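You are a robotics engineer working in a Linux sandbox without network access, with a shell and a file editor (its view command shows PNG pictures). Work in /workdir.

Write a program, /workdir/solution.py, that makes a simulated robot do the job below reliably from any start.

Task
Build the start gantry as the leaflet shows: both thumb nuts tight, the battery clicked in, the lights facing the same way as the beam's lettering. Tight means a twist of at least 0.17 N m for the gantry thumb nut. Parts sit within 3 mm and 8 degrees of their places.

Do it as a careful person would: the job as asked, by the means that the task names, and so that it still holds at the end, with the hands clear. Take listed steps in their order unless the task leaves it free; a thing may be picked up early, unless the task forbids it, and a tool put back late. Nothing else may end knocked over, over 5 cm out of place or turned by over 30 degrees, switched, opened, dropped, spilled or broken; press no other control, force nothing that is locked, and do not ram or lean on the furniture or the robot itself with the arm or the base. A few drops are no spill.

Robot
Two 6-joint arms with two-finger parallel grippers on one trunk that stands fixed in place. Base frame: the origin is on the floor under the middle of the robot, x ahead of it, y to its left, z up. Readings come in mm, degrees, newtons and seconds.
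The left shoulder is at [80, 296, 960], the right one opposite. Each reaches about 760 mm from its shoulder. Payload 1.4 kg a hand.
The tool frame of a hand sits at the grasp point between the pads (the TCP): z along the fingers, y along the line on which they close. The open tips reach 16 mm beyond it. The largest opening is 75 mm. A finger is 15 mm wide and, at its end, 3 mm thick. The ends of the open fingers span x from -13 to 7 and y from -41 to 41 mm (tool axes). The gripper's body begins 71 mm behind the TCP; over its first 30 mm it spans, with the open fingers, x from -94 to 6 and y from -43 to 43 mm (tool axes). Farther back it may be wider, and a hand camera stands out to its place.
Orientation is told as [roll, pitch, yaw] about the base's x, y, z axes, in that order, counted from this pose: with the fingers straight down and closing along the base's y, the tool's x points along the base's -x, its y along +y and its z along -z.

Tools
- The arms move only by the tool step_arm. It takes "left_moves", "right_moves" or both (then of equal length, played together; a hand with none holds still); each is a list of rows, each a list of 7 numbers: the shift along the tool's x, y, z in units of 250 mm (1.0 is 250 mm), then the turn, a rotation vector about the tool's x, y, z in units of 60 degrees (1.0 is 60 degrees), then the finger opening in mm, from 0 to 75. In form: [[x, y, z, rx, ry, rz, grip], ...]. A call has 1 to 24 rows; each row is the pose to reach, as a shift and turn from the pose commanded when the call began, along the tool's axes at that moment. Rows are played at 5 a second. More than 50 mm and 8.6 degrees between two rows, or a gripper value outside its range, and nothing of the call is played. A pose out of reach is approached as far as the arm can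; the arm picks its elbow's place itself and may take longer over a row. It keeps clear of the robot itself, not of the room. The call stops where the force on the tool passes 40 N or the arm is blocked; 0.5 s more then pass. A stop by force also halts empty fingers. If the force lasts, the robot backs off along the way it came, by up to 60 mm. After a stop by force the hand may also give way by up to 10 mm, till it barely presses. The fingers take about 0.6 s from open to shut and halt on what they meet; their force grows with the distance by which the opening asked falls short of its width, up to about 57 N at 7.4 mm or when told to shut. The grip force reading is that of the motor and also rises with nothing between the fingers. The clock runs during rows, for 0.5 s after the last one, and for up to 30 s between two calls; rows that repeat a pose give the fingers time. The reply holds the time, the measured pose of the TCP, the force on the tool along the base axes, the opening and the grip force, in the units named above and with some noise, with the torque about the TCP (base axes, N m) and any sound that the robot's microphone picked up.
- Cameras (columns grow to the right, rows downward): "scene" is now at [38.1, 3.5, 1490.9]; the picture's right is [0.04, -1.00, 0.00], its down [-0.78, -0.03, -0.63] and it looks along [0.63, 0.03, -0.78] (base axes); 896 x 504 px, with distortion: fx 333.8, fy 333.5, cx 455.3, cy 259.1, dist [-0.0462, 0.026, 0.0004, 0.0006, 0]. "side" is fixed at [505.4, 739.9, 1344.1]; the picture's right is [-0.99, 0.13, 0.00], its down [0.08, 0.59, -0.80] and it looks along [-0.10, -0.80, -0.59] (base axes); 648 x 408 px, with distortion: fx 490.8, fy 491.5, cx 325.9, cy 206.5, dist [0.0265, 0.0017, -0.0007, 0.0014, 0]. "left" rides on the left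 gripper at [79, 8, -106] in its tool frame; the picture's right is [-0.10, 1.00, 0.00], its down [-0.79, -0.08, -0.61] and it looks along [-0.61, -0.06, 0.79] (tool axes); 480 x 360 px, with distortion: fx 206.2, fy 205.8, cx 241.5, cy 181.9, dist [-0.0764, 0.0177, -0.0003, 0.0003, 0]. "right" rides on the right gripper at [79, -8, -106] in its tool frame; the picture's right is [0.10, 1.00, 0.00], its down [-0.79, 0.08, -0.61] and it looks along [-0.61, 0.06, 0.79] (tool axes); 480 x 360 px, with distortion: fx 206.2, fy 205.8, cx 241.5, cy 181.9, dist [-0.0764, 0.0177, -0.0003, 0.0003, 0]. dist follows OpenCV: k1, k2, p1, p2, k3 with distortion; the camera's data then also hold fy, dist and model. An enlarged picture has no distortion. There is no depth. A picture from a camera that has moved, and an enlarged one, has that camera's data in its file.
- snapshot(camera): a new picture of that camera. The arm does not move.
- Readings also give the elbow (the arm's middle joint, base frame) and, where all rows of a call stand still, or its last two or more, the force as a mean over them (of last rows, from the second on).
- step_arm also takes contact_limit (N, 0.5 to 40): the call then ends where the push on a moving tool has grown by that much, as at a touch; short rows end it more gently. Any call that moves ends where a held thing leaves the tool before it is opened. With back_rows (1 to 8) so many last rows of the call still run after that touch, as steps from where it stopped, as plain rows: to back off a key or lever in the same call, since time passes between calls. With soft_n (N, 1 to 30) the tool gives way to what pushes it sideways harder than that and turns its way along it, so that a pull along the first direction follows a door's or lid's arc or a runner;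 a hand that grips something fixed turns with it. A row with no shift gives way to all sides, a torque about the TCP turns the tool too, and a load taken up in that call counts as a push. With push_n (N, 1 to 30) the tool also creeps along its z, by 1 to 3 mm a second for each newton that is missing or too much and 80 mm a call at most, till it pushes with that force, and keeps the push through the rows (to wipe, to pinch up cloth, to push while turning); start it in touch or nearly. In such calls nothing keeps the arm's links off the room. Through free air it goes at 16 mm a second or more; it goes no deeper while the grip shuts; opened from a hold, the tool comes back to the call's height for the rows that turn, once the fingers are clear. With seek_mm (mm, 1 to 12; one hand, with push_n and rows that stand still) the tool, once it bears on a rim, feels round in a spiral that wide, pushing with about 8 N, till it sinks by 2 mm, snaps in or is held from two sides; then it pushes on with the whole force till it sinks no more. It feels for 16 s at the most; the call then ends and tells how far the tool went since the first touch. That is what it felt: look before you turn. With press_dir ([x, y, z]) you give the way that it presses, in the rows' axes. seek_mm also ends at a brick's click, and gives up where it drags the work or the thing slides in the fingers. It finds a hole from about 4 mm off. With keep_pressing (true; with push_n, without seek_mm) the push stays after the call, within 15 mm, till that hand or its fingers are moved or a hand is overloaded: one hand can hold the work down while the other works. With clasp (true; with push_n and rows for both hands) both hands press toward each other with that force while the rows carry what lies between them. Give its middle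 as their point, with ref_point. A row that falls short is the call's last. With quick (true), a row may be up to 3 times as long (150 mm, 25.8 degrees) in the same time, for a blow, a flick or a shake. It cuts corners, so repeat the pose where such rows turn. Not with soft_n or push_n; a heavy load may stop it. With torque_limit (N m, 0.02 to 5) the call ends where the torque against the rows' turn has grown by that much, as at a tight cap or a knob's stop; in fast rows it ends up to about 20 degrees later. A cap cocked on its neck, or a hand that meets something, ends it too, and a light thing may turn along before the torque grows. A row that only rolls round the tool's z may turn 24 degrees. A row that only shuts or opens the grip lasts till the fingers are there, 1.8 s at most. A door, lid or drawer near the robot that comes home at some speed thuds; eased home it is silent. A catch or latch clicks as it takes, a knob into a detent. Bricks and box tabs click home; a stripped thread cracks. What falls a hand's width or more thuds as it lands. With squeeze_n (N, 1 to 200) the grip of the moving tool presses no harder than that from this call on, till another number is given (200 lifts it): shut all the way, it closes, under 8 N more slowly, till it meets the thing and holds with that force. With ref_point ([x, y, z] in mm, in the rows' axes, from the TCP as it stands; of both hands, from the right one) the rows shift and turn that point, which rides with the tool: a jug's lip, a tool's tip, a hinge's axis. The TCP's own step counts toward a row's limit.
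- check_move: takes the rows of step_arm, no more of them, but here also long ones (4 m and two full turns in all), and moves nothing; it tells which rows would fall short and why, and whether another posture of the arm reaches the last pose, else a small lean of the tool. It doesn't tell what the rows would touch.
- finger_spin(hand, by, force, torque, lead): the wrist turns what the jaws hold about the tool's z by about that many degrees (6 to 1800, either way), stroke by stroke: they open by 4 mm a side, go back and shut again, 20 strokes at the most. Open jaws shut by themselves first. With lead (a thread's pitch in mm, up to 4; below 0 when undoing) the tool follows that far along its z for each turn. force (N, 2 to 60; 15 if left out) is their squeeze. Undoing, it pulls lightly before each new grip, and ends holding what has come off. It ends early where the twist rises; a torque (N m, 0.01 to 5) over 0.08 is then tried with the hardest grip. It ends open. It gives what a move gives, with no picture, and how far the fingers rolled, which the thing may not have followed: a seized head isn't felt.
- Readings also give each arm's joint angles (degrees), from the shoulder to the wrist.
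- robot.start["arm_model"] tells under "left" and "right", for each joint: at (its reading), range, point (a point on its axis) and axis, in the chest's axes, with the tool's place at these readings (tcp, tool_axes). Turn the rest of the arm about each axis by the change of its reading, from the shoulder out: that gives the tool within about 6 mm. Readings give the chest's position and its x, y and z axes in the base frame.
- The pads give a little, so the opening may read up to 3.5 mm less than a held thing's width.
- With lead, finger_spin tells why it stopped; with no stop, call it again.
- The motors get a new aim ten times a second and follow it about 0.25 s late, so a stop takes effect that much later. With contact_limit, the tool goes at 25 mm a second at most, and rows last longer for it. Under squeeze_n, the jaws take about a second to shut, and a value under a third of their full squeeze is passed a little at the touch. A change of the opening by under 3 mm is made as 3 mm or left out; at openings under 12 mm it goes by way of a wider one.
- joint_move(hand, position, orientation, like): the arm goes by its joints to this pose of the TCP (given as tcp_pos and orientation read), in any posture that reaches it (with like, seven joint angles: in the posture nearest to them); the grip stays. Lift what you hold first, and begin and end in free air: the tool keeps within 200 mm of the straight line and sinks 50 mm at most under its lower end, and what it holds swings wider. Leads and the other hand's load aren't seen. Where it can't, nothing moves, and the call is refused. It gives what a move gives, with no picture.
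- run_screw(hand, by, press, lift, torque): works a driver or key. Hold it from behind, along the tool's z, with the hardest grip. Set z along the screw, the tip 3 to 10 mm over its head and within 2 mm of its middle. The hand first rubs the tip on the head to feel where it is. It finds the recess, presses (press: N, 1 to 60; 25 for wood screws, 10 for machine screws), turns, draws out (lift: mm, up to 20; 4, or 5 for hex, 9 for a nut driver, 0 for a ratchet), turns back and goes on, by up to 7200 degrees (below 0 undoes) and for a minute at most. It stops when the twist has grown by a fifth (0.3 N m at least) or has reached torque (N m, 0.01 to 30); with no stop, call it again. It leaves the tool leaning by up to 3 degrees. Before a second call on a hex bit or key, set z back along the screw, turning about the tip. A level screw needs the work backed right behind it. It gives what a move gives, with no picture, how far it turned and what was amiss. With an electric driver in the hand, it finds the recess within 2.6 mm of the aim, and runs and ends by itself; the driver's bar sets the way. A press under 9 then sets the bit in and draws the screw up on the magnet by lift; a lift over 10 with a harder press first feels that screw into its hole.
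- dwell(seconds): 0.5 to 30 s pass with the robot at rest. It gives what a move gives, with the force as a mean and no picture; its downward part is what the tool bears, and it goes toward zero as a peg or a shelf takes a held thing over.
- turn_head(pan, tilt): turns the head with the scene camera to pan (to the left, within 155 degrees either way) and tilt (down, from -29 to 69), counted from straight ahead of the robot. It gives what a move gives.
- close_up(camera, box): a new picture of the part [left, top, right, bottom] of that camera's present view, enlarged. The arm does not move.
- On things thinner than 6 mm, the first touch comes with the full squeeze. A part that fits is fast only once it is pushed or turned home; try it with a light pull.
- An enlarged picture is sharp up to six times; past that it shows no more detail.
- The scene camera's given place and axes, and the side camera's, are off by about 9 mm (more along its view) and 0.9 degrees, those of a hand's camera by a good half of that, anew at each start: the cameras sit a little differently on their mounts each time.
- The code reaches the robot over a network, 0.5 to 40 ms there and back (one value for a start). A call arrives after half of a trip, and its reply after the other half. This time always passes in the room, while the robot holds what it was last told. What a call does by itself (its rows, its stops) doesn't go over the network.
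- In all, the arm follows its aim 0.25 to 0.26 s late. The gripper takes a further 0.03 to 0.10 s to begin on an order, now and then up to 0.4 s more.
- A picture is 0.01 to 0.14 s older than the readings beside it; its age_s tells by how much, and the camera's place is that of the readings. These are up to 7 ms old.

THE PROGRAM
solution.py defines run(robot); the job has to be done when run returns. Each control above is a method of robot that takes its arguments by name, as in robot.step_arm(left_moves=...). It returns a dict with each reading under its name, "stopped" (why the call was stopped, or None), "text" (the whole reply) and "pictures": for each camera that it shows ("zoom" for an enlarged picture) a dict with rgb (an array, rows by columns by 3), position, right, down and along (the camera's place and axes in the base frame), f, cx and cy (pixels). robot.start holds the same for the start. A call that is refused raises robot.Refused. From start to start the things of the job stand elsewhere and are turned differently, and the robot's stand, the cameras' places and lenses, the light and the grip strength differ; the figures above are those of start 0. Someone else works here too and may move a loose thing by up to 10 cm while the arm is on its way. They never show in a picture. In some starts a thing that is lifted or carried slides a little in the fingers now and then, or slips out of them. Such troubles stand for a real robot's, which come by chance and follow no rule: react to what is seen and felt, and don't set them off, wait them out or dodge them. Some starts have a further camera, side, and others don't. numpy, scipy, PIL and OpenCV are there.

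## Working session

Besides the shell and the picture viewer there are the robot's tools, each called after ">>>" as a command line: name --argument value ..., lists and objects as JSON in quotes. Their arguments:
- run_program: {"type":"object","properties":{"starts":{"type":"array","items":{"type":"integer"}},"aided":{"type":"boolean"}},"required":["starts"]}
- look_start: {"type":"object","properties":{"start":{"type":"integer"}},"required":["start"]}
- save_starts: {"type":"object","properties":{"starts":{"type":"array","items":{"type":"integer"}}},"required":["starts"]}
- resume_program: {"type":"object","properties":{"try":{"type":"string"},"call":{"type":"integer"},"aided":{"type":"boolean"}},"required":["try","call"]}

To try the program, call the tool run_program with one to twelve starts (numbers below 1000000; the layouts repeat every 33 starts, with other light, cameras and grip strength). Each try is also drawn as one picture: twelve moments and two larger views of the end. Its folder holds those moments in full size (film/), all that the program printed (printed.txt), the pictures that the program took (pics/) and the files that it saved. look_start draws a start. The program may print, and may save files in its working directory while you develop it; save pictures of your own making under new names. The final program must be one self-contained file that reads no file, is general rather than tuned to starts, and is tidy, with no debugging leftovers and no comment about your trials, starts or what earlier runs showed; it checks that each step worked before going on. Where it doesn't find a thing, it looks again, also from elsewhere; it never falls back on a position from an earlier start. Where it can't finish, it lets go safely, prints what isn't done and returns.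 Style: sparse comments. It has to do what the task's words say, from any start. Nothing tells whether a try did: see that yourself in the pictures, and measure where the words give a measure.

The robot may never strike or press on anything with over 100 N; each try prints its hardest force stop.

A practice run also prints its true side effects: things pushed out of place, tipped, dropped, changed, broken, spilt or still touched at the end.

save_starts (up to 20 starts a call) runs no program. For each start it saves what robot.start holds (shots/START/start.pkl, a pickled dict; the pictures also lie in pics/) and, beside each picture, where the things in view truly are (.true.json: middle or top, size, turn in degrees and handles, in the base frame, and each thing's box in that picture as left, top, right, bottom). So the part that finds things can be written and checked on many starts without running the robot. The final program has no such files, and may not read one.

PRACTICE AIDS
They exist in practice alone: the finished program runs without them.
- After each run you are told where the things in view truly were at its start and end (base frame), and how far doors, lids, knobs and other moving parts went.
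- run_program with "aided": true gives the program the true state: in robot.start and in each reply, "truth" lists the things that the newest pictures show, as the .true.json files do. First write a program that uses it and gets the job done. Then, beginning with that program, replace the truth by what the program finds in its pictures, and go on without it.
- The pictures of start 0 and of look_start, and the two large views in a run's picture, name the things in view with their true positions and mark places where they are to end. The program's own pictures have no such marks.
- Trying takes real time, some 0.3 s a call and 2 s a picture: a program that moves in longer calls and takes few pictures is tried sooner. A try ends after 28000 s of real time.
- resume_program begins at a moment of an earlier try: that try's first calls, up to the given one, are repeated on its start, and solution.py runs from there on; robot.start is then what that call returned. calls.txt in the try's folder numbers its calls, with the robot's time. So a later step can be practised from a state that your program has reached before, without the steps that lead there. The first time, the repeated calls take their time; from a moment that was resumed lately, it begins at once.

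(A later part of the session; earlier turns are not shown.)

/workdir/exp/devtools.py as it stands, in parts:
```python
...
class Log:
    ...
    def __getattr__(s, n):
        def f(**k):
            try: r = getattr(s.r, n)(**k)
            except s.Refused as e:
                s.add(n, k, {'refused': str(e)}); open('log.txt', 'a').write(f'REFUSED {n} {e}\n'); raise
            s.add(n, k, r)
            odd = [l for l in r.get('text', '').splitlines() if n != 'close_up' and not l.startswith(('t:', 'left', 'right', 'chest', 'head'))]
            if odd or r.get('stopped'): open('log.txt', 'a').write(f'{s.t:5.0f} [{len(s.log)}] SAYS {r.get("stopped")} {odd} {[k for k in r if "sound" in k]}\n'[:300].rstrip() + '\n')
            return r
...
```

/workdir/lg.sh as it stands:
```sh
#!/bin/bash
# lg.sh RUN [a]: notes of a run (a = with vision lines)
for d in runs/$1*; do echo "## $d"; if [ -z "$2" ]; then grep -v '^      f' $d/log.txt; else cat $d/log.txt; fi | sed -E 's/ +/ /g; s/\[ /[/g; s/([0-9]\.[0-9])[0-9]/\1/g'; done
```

```bash
cd /workdir && sed -i "s/'chest', 'head'))\]/'chest', 'head', 'stops so', 'taken', 'stopped in'))]/" exp/devtools.py && ./lg.sh 016_start7 a | awk '/1040 .674/{p=1} /1102 .734/{p=0} p' | cut -c1-110; ./lg.sh 016_start7 | awk '/== screw nut 2/{q=1} /== battery/{q=0} q' | grep -v SAYS | cut -c1-120 | tail -14
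```

```text
 1040 [674] == battery: left cost 2.5 tilt 15 stop None
 f239 677 t1047 left battery b0.8 c0.8 L243 [-0.6 -0.2 -1. 1.1 0.5 -0.2] id
 f240 677 t1047 left battery b0.8 c0.8 L243 [-0.6 -0.1 -0.6 0.5 0.2 -0.1]
 f241 680 t1050 left battery b0.7 c0.7 L241 [0.2 -0. 0.6 0.6 0.1 0. ]
 f242 682 t1052 left battery b0.7 c0.3 L241 [-0.4 -0.2 1.2 0.4 0.2 0. ]
 1054 [684] width 25.3 of 26.0 force 60.3
 f243 686 t1056 left battery b0.7 c0.7 L223 [0.3 -2.6 -8. -2.9 0.6 -0.3]
 f244 689 t1063 left battery b0.8 c0.7 L221 [-8.9 -0.2 -2.3 0. 6.9 -0.1]
 f245 690 t1063 left beam b0.8 c0.9 L425 [0.9 2.1 -0.2 0.2 1.6 0.4]
 f246 692 t1065 left battery b0.7 c0.6 L206 [-0.1 0. 0.2 0.1 0.3 0. ]
 f247 693 t1065 left beam b0.8 c0.8 L533 [5. 1.6 1.2 -0. -1.7 0.6]
 f248 700 t1071 left battery b0.6 c0.6 L201 [-0.1 0. 0.1 0. 0.1 0. ]
 f249 701 t1071 left beam b0.8 c0.8 L500 [1.5 0.6 -0.5 0.1 -1.6 1.2]
 1077 [707] aligned [0.4 0.5 10.3 -2.4 -0.5 -1.2] sd [2.0 1.0 0.4 0.1 0.7 0.5]
 1078 [708] sunk [0.7 1.3 6.3 -2.3 -0.5 -1.1]
 1083 [709] wiggled [0.8 1.4 5.7 -2.2 0.2 -1.5]
 f250 710 t1083 left battery b0.6 c0.6 L197 [0. 0. 0.1 0. 0.1 0. ]
 f251 711 t1083 left beam b0.8 c0.8 L501 [0.2 -0.8 -0. -0.1 -1.8 0.4]
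 1083 [711] seen [1.2 -0.2 5.6 -3.0 0.3 -1.7]
 f252 713 t1085 left battery b0.6 c0.5 L204 [0. 0. 0.1 0. -0. 0. ]
 f253 714 t1085 left beam b0.8 c0.7 L518 [1.3 -0. 2.5 -0.3 -1.9 0.5]
 f254 716 t1085 scene beam b0.8 c0.8 L1098 [-8.3 -1.6 -4.7 0.7 2.7 -1.8]
 f255 721 t1089 left battery b0.6 c0.5 L205 [0. 0. 0.1 0. -0.1 0. ]
 f256 722 t1089 left beam b0.8 c0.8 L544 [7.4 2.2 3.6 -0.4 -2.4 1. ]
 f257 723 t1089 scene battery b0.9 c0.7 L11 [-2.3 -0.5 -2. 0.1 0.1 -0.1]
 f258 724 t1089 scene beam b0.7 c0.8 L1104 [-5. -1.7 -1.6 0.2 2.2 -0.8]
 1095 [729] aligned [0.5 0.5 9.5 0.3 -0.3 -0.1] sd [0.4 0.7 0.6 0.2 0.3 0.3]
 1096 [730] sunk [1.4 1.9 6.5 0.7 -0.6 0.0]
 1101 [731] wiggled [1.2 1.6 5.9 0.7 0.0 -0.3]
 f259 732 t1101 left battery b0.6 c0.5 L200 [0. 0.1 0.1 0. -0. -0. ]
 f260 733 t1101 left beam b0.8 c0.6 L544 [13.2 5.5 4.1 -0.4 -2.2 0.9]
 1101 [733] seen [6.5 -9.6 3. -1.5 0.3 -1.2 ]
 905 [602] turned 2315 off [-3.3 -15.6 -2.9 -3.5 0.5 -0.9] lag [0.0 0.0 -0.0 -0.0 0.1 -0.0] m [0.0, -0.0, 0.0] grip 9.5
 914 [607] nut [0.3 0.8 -0.4] base [434.8 -6.5 ] 89.5
 919 [611] stopped stopped in row 5 (right hand): the torque grew by the amount asked; the commanded pose is now the mea
 919 [611] turned 2330 off [0.0 1.1 -1.2 -1.1 0.1 -140.5] lag [0.0 0.0 -0.0 -0.1 0.0 0.8] m [0.0, -0.1, 0.0] grip 10.0
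 937 [618] nut [0.2 0.6 0.1] base [435.1 -6.3] 89.7
 950 [623] stopped stopped in row 23 (right hand): the held thing left the tool; the commanded pose is now the measured 
 950 [623] turned 2491 off [16.0 -2.7 -3.3 -2.4 -2.9 73.4] lag [-0. 0.0 -0.0 0.0 0.0 -0.0] m [-0.0, -0.0, -0.0] grip 45.
 961 [628] nut [0.1 0.6 -0.1] base [435.4 -6.3] 89.5
 966 [631] stopped stopped in row 5 (right hand): the torque grew by the amount asked; the commanded pose is now the mea
 966 [631] turned 2511 off [-0.3 1.1 -0.3 -0.3 0.4 -145.7] lag [0.0 -0.0 0.0 -0.0 0.0 0.1] m [0.0, -0.0, 0.0] grip 10.1
 984 [638] nut [0.1 0.6 -0.3] base [434.4 -5.2] 89.5
 994 [641] stopped stopped in row 20 (right hand): the torque grew by the amount asked; the commanded pose is now the me
 994 [641] turned 2636 off [-2.5 0.3 -2.9 0.8 0.4 109.0] lag [0.0 0.0 -0.0 0.0 -0.1 1.1] m [-0.1, 0.0, 0.0] grip 9.1
 1006 [646] nut [0.2 0.7 -0.6] base [434.7 -5.9 ] 89.6
```

```bash
cd /workdir && ls && wc -l src/*.py
```

```text
build.py
dev.py
dump.py
exp
k0.py
ld.py
lg.sh
mock.py
mont.py
pics
replay.py
runs
setd.py
shots
solution.py
src
start0
t1.py
t10.py
t11.py
t12.py
t13.py
t14.py
t15.py
t16.py
t17.py
t18.py
t19.py
t2.py
t20.py
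t3.py
t4.py
t5.py
t6.py
t7.py
t8.py
t9.py
v
   192 src/a_geom.py
   265 src/b_shapes.py
   239 src/c_vision.py
   136 src/d_belief.py
   215 src/e_arm.py
   316 src/f_eyes.py
   266 src/g_plan.py
   316 src/h_job.py
   375 src/i_build.py
  2320 total
```

```bash
cd /workdir && cat src/a_geom.py src/b_shapes.py
```

```text
"""Builds the start gantry: finds the parts, plans grasps and regrasps, and fits each part under the hand's camera."""
import collections
import functools
import itertools
import math

import cv2
import numpy as np
from scipy.spatial.distance import cdist
from scipy.spatial.transform import Rotation

RAD = math.pi / 180
TABLE = 740.0
SIDE = {'left': 1, 'right': -1}
OTHER = {'left': 'right', 'right': 'left'}
EX, EY, EZ = np.eye(3)


# ---------------------------------------------------------------- frames

def unit(v):
    v = np.asarray(v, float)
    return v / (np.linalg.norm(v, axis=-1, keepdims=True) + 1e-12)


def rx(a):
    c, s = math.cos(a), math.sin(a)
    return np.array([[1, 0, 0], [0, c, -s], [0, s, c]])


def ry(a):
    c, s = math.cos(a), math.sin(a)
    return np.array([[c, 0, s], [0, 1, 0], [-s, 0, c]])


def rz(a):
    c, s = math.cos(a), math.sin(a)
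    return np.array([[c, -s, 0], [s, c, 0], [0, 0, 1]])


def tf(p=(0, 0, 0), R=None):
    T = np.eye(4)
    T[:3, 3] = p
    if R is not None:
        T[:3, :3] = R
    return T


def inv(T):
    return tf(-T[:3, :3].T @ T[:3, 3], T[:3, :3].T)


def apply(T, P):
    return np.asarray(P, float) @ T[:3, :3].T + T[:3, 3]


def rotvec(R):
    return Rotation.from_matrix(R[:3, :3]).as_rotvec()


def turn(v):
    return cv2.Rodrigues(np.asarray(v, float))[0]


def nudged(T, d):
    """T shifted by d[:3] and turned about its own origin by d[3:], both in the outer axes."""
    return tf(T[:3, 3] + d[:3], turn(d[3:6]) @ T[:3, :3])


def gap(A, B):
    """The nudge that takes B to A."""
    return np.r_[A[:3, 3] - B[:3, 3], rotvec(A[:3, :3] @ B[:3, :3].T)]


def lever(arm):
    """Turns a nudge about one point into the same nudge about a point that lies `arm` away."""
    M = np.eye(6)
    M[:3, 3:] = np.cross(arm, np.eye(3))
    return M


def axes(T):
    return np.kron(np.eye(2), T[:3, :3])


def variance(shift, angle):
    """The covariance of a nudge with these standard errors, in mm and degrees."""
    return np.diag(np.r_[np.broadcast_to(shift, 3), np.broadcast_to(angle, 3) * RAD] ** 2)


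def raised(T, dz):
    return tf((0, 0, dz)) @ T


def heading(T):
    return math.atan2(T[1, 0], T[0, 0])


def read_pose(reply, hand):
    R = Rotation.from_euler('xyz', reply[hand + '_orientation'], degrees=True).as_matrix()
    return tf(reply[hand + '_tcp_pos'], R @ np.diag([-1.0, 1, -1]))


def camera_pose(picture):
    U, _, V = np.linalg.svd(np.array([picture['right'], picture['down'], picture['along']], float).T)
    return tf(picture['position'], U @ V)


# ---------------------------------------------------------------- arm kinematics

Q_LOW = np.array([-100, -60, -80, -84, -84, -114]) * RAD
Q_HIGH = np.array([100, 110, 78, 84, 84, 114]) * RAD
CHAIN = (((0, 0, 0), 2), ((20, 0, 0), 1), ((0, 0, 264), 1), ((245, 0, 60), 1), ((74, 0, 0), 2), ((0, 0, 0), 0))
WRIST_TO_TOOL = tf((166.3, 0, -44), ry(90 * RAD))
MASSES = ((1, (0, 0, 132), 1.4), (2, (125, 0, 50), 1.0), (3, (60, 0, 40), 0.5), (4, (30, 0, 0), 0.4),
          (5, (75, 0, -8), 0.75))


def shoulder(hand):
    return np.array([60, 300 * SIDE[hand], 960.0])


def links(hand, q):
    """The frames at the six joints and at the tool, for one set of joint angles or for many."""
    T, frames = tf(shoulder(hand)), []
    for j, (offset, axis) in enumerate(CHAIN):
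        A = np.tile(tf(offset), q.shape[:-1] + (1, 1))
        a, b = (axis + 1) % 3, (axis + 2) % 3
        A[..., a, a] = A[..., b, b] = np.cos(q[..., j])
        A[..., b, a] = np.sin(q[..., j])
        A[..., a, b] = -A[..., b, a]
        T = T @ A
        frames.append(T)
    return frames + [T @ WRIST_TO_TOOL]


def fk(hand, q):
    return links(hand, q)[6]


def joint_lines(frames):
    return np.array([T[:3, a] for T, (_, a) in zip(frames, CHAIN)]), np.array([T[:3, 3] for T in frames[:6]])


def jacobian(hand, q, point=None):
    frames = links(hand, q)
    ways, places = joint_lines(frames)
    return np.vstack([np.cross(ways, (frames[6][:3, 3] if point is None else point) - places).T, ways.T])


def loads(hand, q):
    """The torque of the arm's own weight on each joint, in N m."""
    frames = links(hand, q)
    ways, places = joint_lines(frames)
    torque = np.zeros(6)
    for last, centre, mass in MASSES:
        arm = apply(frames[last], centre) - places
        torque[:last + 1] += (ways[:, 1] * arm[:, 0] - ways[:, 0] * arm[:, 1])[:last + 1] * mass * 9.81e-3
    return torque


def ik(hand, T):
    """Joint angles for one tool pose or for many; not a number where the arm is too short."""
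    W = T @ inv(WRIST_TO_TOOL)
    w = W[..., :3, 3] - shoulder(hand)
    q1 = np.arctan2(w[..., 1], w[..., 0])
    c, s = np.cos(q1)[..., None], np.sin(q1)[..., None]
    ahead, aside = c * W[..., 0, :3] + s * W[..., 1, :3], c * W[..., 1, :3] - s * W[..., 0, :3]
    pitch = np.arctan2(-W[..., 2, 0], ahead[..., 0])
    r = np.hypot(w[..., 0], w[..., 1]) - 20 - 74 * np.cos(pitch)
    z = w[..., 2] + 74 * np.sin(pitch)
    a, b, d = 264, math.hypot(245, 60), np.hypot(r, z)
    with np.errstate(invalid='ignore'):
        q2 = np.arctan2(r, z) - np.arccos((a * a + d * d - b * b) / (2 * a * d))
        q3 = math.pi - np.arccos((a * a + b * b - d * d) / (2 * a * b)) - math.atan2(245, 60)
    return np.stack([q1, q2, q3, pitch - q2 - q3, np.arcsin(aside[..., 0].clip(-1, 1)),
                     np.arctan2(-aside[..., 2], aside[..., 1])], -1)


def room(q):
    """How many degrees the joints keep from the ends of their ranges; below 0 out of reach."""
    return np.nan_to_num(np.minimum(q - Q_LOW, Q_HIGH - q).min(-1) / RAD, nan=-99)


def read_joints(reply, hand):
    """The joint readings, sharpened by the finer reading of the tool's pose."""
    j, s = reply[hand + '_joint angles'], SIDE[hand]
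    q = np.array([-s * j[0], j[1], j[3] - 90, j[4], s * (j[5] - 90), -s * j[6]]) * RAD
    w = np.array([10] * 3 + [18 / RAD] * 3)
    A = np.vstack([jacobian(hand, q) * w[:, None], np.eye(6) * 20 / RAD])
    b = np.r_[gap(read_pose(reply, hand), fk(hand, q)) * w, np.zeros(6)]
    return q + np.linalg.lstsq(A, b, rcond=None)[0]


# ---------------------------------------------------------------- the parts' shapes

ANY, RED, YELLOW, GREEN, ORANGE, BLUE, GREY, DARK, WHITE, TEAL, WOOD, SHADE, CHEQUER = range(13)


def ring(radius, n=24, centre=(0, 0)):
    a = np.arange(n) * 2 * math.pi / n
    return np.c_[np.cos(a), np.sin(a)] * radius + centre


def rectangle(x0, x1, y0, y1):
    return np.array([(x0, y0), (x1, y0), (x1, y1), (x0, y1)], float)


def sides(outline):
    """Start, vector and outward normal of each side of an anticlockwise outline."""
    d = np.roll(outline, -1, 0) - outline
    return outline, d, unit(np.c_[d[:, 1], -d[:, 0]])


def lifted(xy, z):
    xy = np.atleast_2d(xy)
    return np.c_[xy, np.full(len(xy), float(z))]


class Shape:
    """Convex solids and painted marks, sampled along their edges and over their skin."""

    def __init__(self, step, grain):
        self.step, self.grain = step, grain
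        self.hulls, self.blocks, self.edges, self.skin = [], [], [], []

    def line(self, F, a, b, n1, n2, out, colour, radius=0.0, crease=True):
        length = np.linalg.norm(b - a)
        n = max(1, round(length / self.step))
        R = F[:3, :3]
        rest = np.r_[R @ unit(b - a), R @ n1, R @ n2, R @ out, radius, crease, colour, length / n]
        points = apply(F, a + np.outer((np.arange(n) + 0.5) / n, b - a))
        self.edges.append(np.c_[points, np.tile(rest, (n, 1))])

    def patch(self, F, corner, u, v, normal, colour, outline=None):
        nu, nv = (max(1, round(np.linalg.norm(d) / self.grain)) for d in (u, v))
        a, b = (g.reshape(-1, 1) for g in np.meshgrid((np.arange(nu) + 0.5) / nu, (np.arange(nv) + 0.5) / nv))
        P = corner + a * u + b * v
        if outline is not None:
            start, _, out = sides(outline)
            P = P[(P[:, :2] @ out.T <= (start * out).sum(1)).all(1)]
        rest = np.r_[F[:3, :3] @ normal, np.linalg.norm(np.cross(u, v)) / (nu * nv), colour]
        self.skin.append(np.c_[apply(F, P), np.tile(rest, (len(P), 1))])

    def prism(self, outline, z0, z1, colour, F=tf(), radius=0.0, edges=True, block=True):
        start, d, out = sides(outline)
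        lo, hi = outline.min(0), outline.max(0)
        normals = np.vstack([lifted(out, 0), EZ, -EZ]) @ F[:3, :3].T
        offsets = np.r_[(start * out).sum(1), z1, -z0] - 0.3 * radius - 0.15
        self.hulls.append((normals, offsets + normals @ F[:3, 3]))
        if block:
            self.blocks.append((F @ tf(np.r_[(lo + hi) / 2, (z0 + z1) / 2]), np.r_[hi - lo, z1 - z0] / 2))
        for z, n in ((z0, -EZ), (z1, EZ)):
            self.patch(F, np.r_[lo, z], (hi - lo)[0] * EX, (hi - lo)[1] * EY, n, colour, outline)
        core = outline - radius * (out + np.roll(out, 1, 0))
        out = lifted(out, 0)
        for i, (a, b) in enumerate(zip(core, np.roll(core, -1, 0))):
            self.patch(F, np.r_[start[i], z0], np.r_[d[i], 0], (z1 - z0) * EZ, out[i], colour)
            if edges:
                low, high, sharp = z0 + radius, z1 - radius, radius < 0.7
                for z, n in ((low, -EZ), (high, EZ)):
                    self.line(F, np.r_[a, z], np.r_[b, z], out[i], n, out[i] + n, colour, radius, sharp)
                self.line(F, np.r_[a, low], np.r_[a, high], out[i], out[i - 1], out[i] + out[i - 1], colour,
                          radius, sharp and len(outline) == 4)

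    def box(self, x0, x1, y0, y1, z0, z1, colour, **more):
        self.prism(rectangle(x0, x1, y0, y1), z0, z1, colour, **more)

    def loft(self, low, high, colour, edges=True, capped=False):
        """A tapering block between two anticlockwise quadrangles."""
        rise, run = high - low, np.roll(low, -1, 0) - low
        out = unit(np.cross(run, rise))
        normals = np.vstack([out, -EZ, EZ])
        self.hulls.append((normals, (normals * np.vstack([low, low[0], high[0]])).sum(1) - 0.15))
        for i in range(4 * edges):
            top = high[(i + 1) % 4] - high[i]
            self.patch(tf(), low[i] + (run[i] - top) / 4, (run[i] + top) / 2, rise[i] - (run[i] - top) / 2, out[i], colour)
            self.line(tf(), low[i], high[i], out[i], out[i - 1], out[i] + out[i - 1], colour, crease=False)
            if capped:
                self.line(tf(), high[i], high[(i + 1) % 4], out[i], EZ, out[i] + EZ, colour, crease=False)

    def rim(self, outline, which, colour, F):
        start, d, out = (lifted(v, 0) for v in sides(outline))
        for i in which:
            self.line(F, start[i], start[i] + d[i], EZ, EZ, out[i], colour)

    def mark(self, outline, z, colour, F=tf(), edges=True):
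        start, _, out = sides(outline)
        self.rim(outline, range(len(outline) * edges), colour, F @ tf((0, 0, z)))
        for S in self.skin:
            P = apply(inv(F), S[:, :3])
            inside = (P[:, :2] @ out.T <= (start * out).sum(1)).all(1) & (abs(P[:, 2] - z) < 0.5)
            S[inside & (S[:, 3:6] @ F[:3, 2] > 0.9), 7] = colour

    def socket(self, x, half, wall, z0, z1, colour):
        a, b = half
        self.box(x - a - wall, x + a + wall, -b - wall, -b, z0, z1, colour, edges=False)
        self.box(x - a - wall, x + a + wall, b, b + wall, z0, z1, colour, edges=False)
        self.box(x - a - wall, x - a, -b, b, z0, z1, colour, edges=False)
        self.box(x + a, x + a + wall, -b, b, z0, z1, colour, edges=False)

    def done(self):
        self.edges, self.skin = np.vstack([np.zeros((0, 19))] + self.edges), np.vstack(self.skin)
        self.normals = np.vstack([n for n, _ in self.hulls])
        self.offsets = np.concatenate([d for _, d in self.hulls])
        self.firsts = np.cumsum([0] + [len(d) for _, d in self.hulls[:-1]])
        self.corners = np.vstack([apply(T, half * CUBE) for T, half in self.blocks])
        self.centre = (self.corners.min(0) + self.corners.max(0)) / 2
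        self.reach = np.linalg.norm(self.corners - self.centre, axis=1).max()
        return self

    def hides(self, points, eye):
        """Which of the points this shape hides from the eye; both are given in its frame."""
        if not len(points):
            return np.zeros(0, bool)
        height = points @ self.normals.T - self.offsets
        rate = (eye - points) @ self.normals.T
        t = -height / np.where(abs(rate) < 1e-9, 1e-9, rate)
        enter = np.maximum.reduceat(np.where(rate < 0, t, 0), self.firsts, axis=1)
        leave = np.minimum.reduceat(np.where(rate >= 0, t, 1), self.firsts, axis=1)
        return (np.maximum(enter, 0) < np.minimum(leave, 1)).any(1)


CUBE = np.array(list(itertools.product((-1, 1), repeat=3)), float)
FRONT = tf(R=rx(90 * RAD))
TABLE_DEPTH, TABLE_WIDTH = 525.0, 1045.0
ROD_X, ROD_TOP, PLATE, TOWER, BEAM = 125.0, 159.0, 6.8, 120.0, 16.0
LIGHT_X = {'red': -30.0, 'yellow': 0.0, 'green': 30.0}
FLAG_X, BATTERY_X, PEG = D('flagx', 72.0), D('batx', -72.0), 12.0


def base_shape():
    s = Shape(2.0, 4.7)
    s.box(-149.7, 149.7, -34.9, 34.9, PLATE - 4.9, PLATE, DARK, radius=0.6)
    s.box(-140, 140, -25, 25, 0, PLATE - 4.9, ANY, edges=False)
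    for i, j in itertools.product(range(-7, 8), range(-1, 2)):
        if (i + j) % 2 == 0:
            s.mark(rectangle(-7, 7, -7, 7) + (14 * i, 14 * j), PLATE + 0.4, WHITE)
    for x in (-ROD_X, ROD_X):
        s.socket(x, (13, 13), 3, PLATE, PLATE + 8, DARK)
        s.prism(ring(2.95, 12, (x, 0)), PLATE, ROD_TOP - 0.7, ANY)
        s.mark(ring(2.1, 12, (x, 0)), ROD_TOP, ANY)
    return s.done()


def beam_shape():
    s = Shape(1.5, 4.0)
    t = D('beam', 16.0)
    s.box(-D('beaml', 143), D('beaml', 143), -D('beamw', 13), D('beamw', 13), 0, t, BLUE, radius=D('beamr', 0.01))
    for F, z in ((tf(), t), (tf(R=rx(math.pi)), 0)):
        for x in (-D('holex', ROD_X), D('holex', ROD_X)):
            s.mark(ring(D('holer', 3.4), 16, (x, 0)), z, ANY, F)
        h = D('sqhole', 5.35)
        for x in (-D('lightx', 30), 0, D('lightx', 30), D('flagx', 72.0)):
            s.mark(rectangle(x - h, x + h, -h, h), z, ANY, F)
    bx = D('batx', -72.0)
    s.socket(bx, (13.7, 9.2), 3, t, t + 7, BLUE)
    s.mark(rectangle(bx - D('sockl', 16.6), bx + D('sockl', 16.6), -D('sockw', 12.15), D('sockw', 12.15)), t + D('sockh', 7), BLUE)
    for x in (-D('studx', 6), D('studx', 6)):
        s.mark(ring(D('studr', 3), 12, (bx + x, 0)), t + D('studz', 0.1), WHITE)
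    s.mark(rectangle(-38, 38, 3, 13), 13, ANY, FRONT, edges=False)
    return s.done()


def tower_shape():
    s = Shape(1.5, 4.0)
    w = D('towerw', 12.0)
    s.box(-w, w, -w, w, D('tower0', 0), D('tower1', TOWER), GREY, radius=D('towerr', 0.71))
    for F, z in ((tf(), TOWER), (tf(R=rx(math.pi)), 0)):
        s.mark(ring(D('bore', 3.4), 16), z, ANY, F)
    return s.done()


def nut_shape():
    s = Shape(1.0, 2.0)
    s.prism(ring(D('nutr', 12.6), 36), D('nut0', 0.5), D('nut1', 12.0), ORANGE)
    s.mark(ring(D('insr', 4.6), 16), D('insz', 12.3), ANY)
    s.mark(ring(D('nutbore', 2.8), 16), D('insz', 12.3), ANY)
    return s.done()


def battery_shape():
    s = Shape(1.0, 2.0)
    s.box(-D('batw', 13), D('batw', 13), -D('batt', 8.5), D('batt', 8.5), 0, D('batl', 46), DARK, radius=D('batr', 1.3))
    w = D('labw', 12.4)
    s.mark(rectangle(-w, w, D('s0', 36.7), D('s1', 40.6)), D('batt', 8.5), TEAL, FRONT)
    s.mark(rectangle(-w, w, D('s2', 33.3), D('s3', 35.05)), D('batt', 8.5), TEAL, FRONT)
    s.mark(rectangle(-9, 9, 7, 29), 8.5, ANY, FRONT, edges=False)
    return s.done()


def light_shape(colour):
    s = Shape(1.0, 2.0)
    p = D('peg', 5.0)
    s.box(-p, p, -p, p, 0, PEG, colour, radius=D('pegr', 0.5))
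    s.box(-D('lw', 12), D('lw', 12), -D('ld', 10), D('ld', 10), D('l0', PEG), D('l1', 40), colour, radius=D('lr', 2.0))
    s.prism(ring(D('ringr', 10.0), 24, (0, D('ringz', 26.6))), D('ld', 10), D('ringd', 13), DARK, FRONT)
    s.mark(ring(D('ringi', 8.7), 24, (0, D('ringz', 26.6))), D('ringd', 13), ANY, FRONT)
    return s.done()


def flag_shape():
    s = Shape(1.0, 2.0)
    p = D('peg', 5.0)
    s.box(-p, p, -p, p, 0, PEG, WHITE, radius=D('pegr', 0.5))
    s.box(-D('fw', 9), D('fw', 9), -D('fw', 9), D('fw', 9), D('f0', PEG), D('f1', 34.0), WHITE, radius=D('fr', 1.5))
    s.prism(ring(D('poler', 1.5), 8), D('f1', 34.0), D('pole1', 88), ANY)
    x0, x1, z0, z1 = D('cx0', 1.2), D('cx1', 37.3), D('cz0', 59), D('cz1', 86)
    s.box(x0, x1, -0.4, 0.4, z0, z1, WHITE, edges=False)
    for F, sign in ((FRONT, 1), (tf(R=rz(math.pi)) @ FRONT, -1)):
        for i, j in itertools.product(range(4), range(3)):
            a, b = sorted(sign * (x0 + (x1 - x0) * k / 4) for k in (i, i + 1))
            s.mark(rectangle(a, b, z0 + (z1 - z0) * j / 3, z0 + (z1 - z0) * (j + 1) / 3), 0.4, ANY, F)
    return s.done()


def hand_shape(width):
    """The fingers at this opening and the gripper's body, in the tool's frame."""
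    s = Shape(1.0, 4.0)
    stations = ((-62, -80, 1, 25), (-45, D('b3', -56.2), D('i3', 2.4), D('t3', 21.7)), (D('z2', -11.1), D('b2', -29.7), D('i2', 1.0), D('t2', 7.55)),
                (D('z1', 2.4), D('b1', -16.9), D('i1', 0.12), D('t1', 5.15)), (16, D('b0', -4.65), D('i0', 0.13), D('t0', 2.7)))
    for side in (1, -1):
        rings = [lifted(rectangle(back, 6.5, *sorted(side * (width / 2 + np.array(faces)))), z)
                 for z, back, *faces in stations]
        for k in range(4):
            s.loft(rings[k], rings[k + 1], DARK, edges=k > 0, capped=k == 3)
    s.box(-94, 12, -width / 2 - 26, width / 2 + 26, -95, -54, ANY, edges=False)
    return s.done()


def leaflet_shape():
    """A tent of two leaning sheets, from the middle of its front foot; only that foot stands out from the wall."""
    s = Shape(4.0, 10.0)
    front, w = tf(R=rx(-D('lean', 17) * RAD)), D('leafw', 210)
    for F in (front, tf((0, 160, 0), rz(math.pi)) @ front):
        s.box(-w, w, 0, 0.4, 0, 300, ANY, F=F, edges=False)
    for strip in ((-w, w, 0, 12), (-w, 12 - w, 0, 90), (w - 12, w, 0, 90)):
        s.mark(rectangle(*strip), 0, WHITE, front @ FRONT, edges=False)
    s.rim(rectangle(-w, w, 0, 90), (0, 1, 3), WHITE, front @ FRONT)
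    return s.done()


def rack_shape():
    s = Shape(1.5, 4.0)
    s.box(-D('rackl', 104.7), D('rackl', 104.7), -D('rackw', 18), D('rackw', 18), 0, D('rackh', 16), ANY)
    for x in (-1.5, -0.5, 0.5, 1.5):
        s.mark(rectangle(-D('rackq', 5.6), D('rackq', 5.6), -D('rackq', 5.6), D('rackq', 5.6)) + (x * D('rackp', 52), 0), D('rackh', 16), SHADE)
    return s.done()


def table_shape():
    """The table's top, from its far right corner."""
    s = Shape(8.0, 40.0)
    top = rectangle(-TABLE_DEPTH, 0, 0, TABLE_WIDTH)
    s.prism(top, -0.4, 0, WOOD, edges=False)
    s.rim(top, (0, 1, 2), WOOD, tf())
    return s.done()
```

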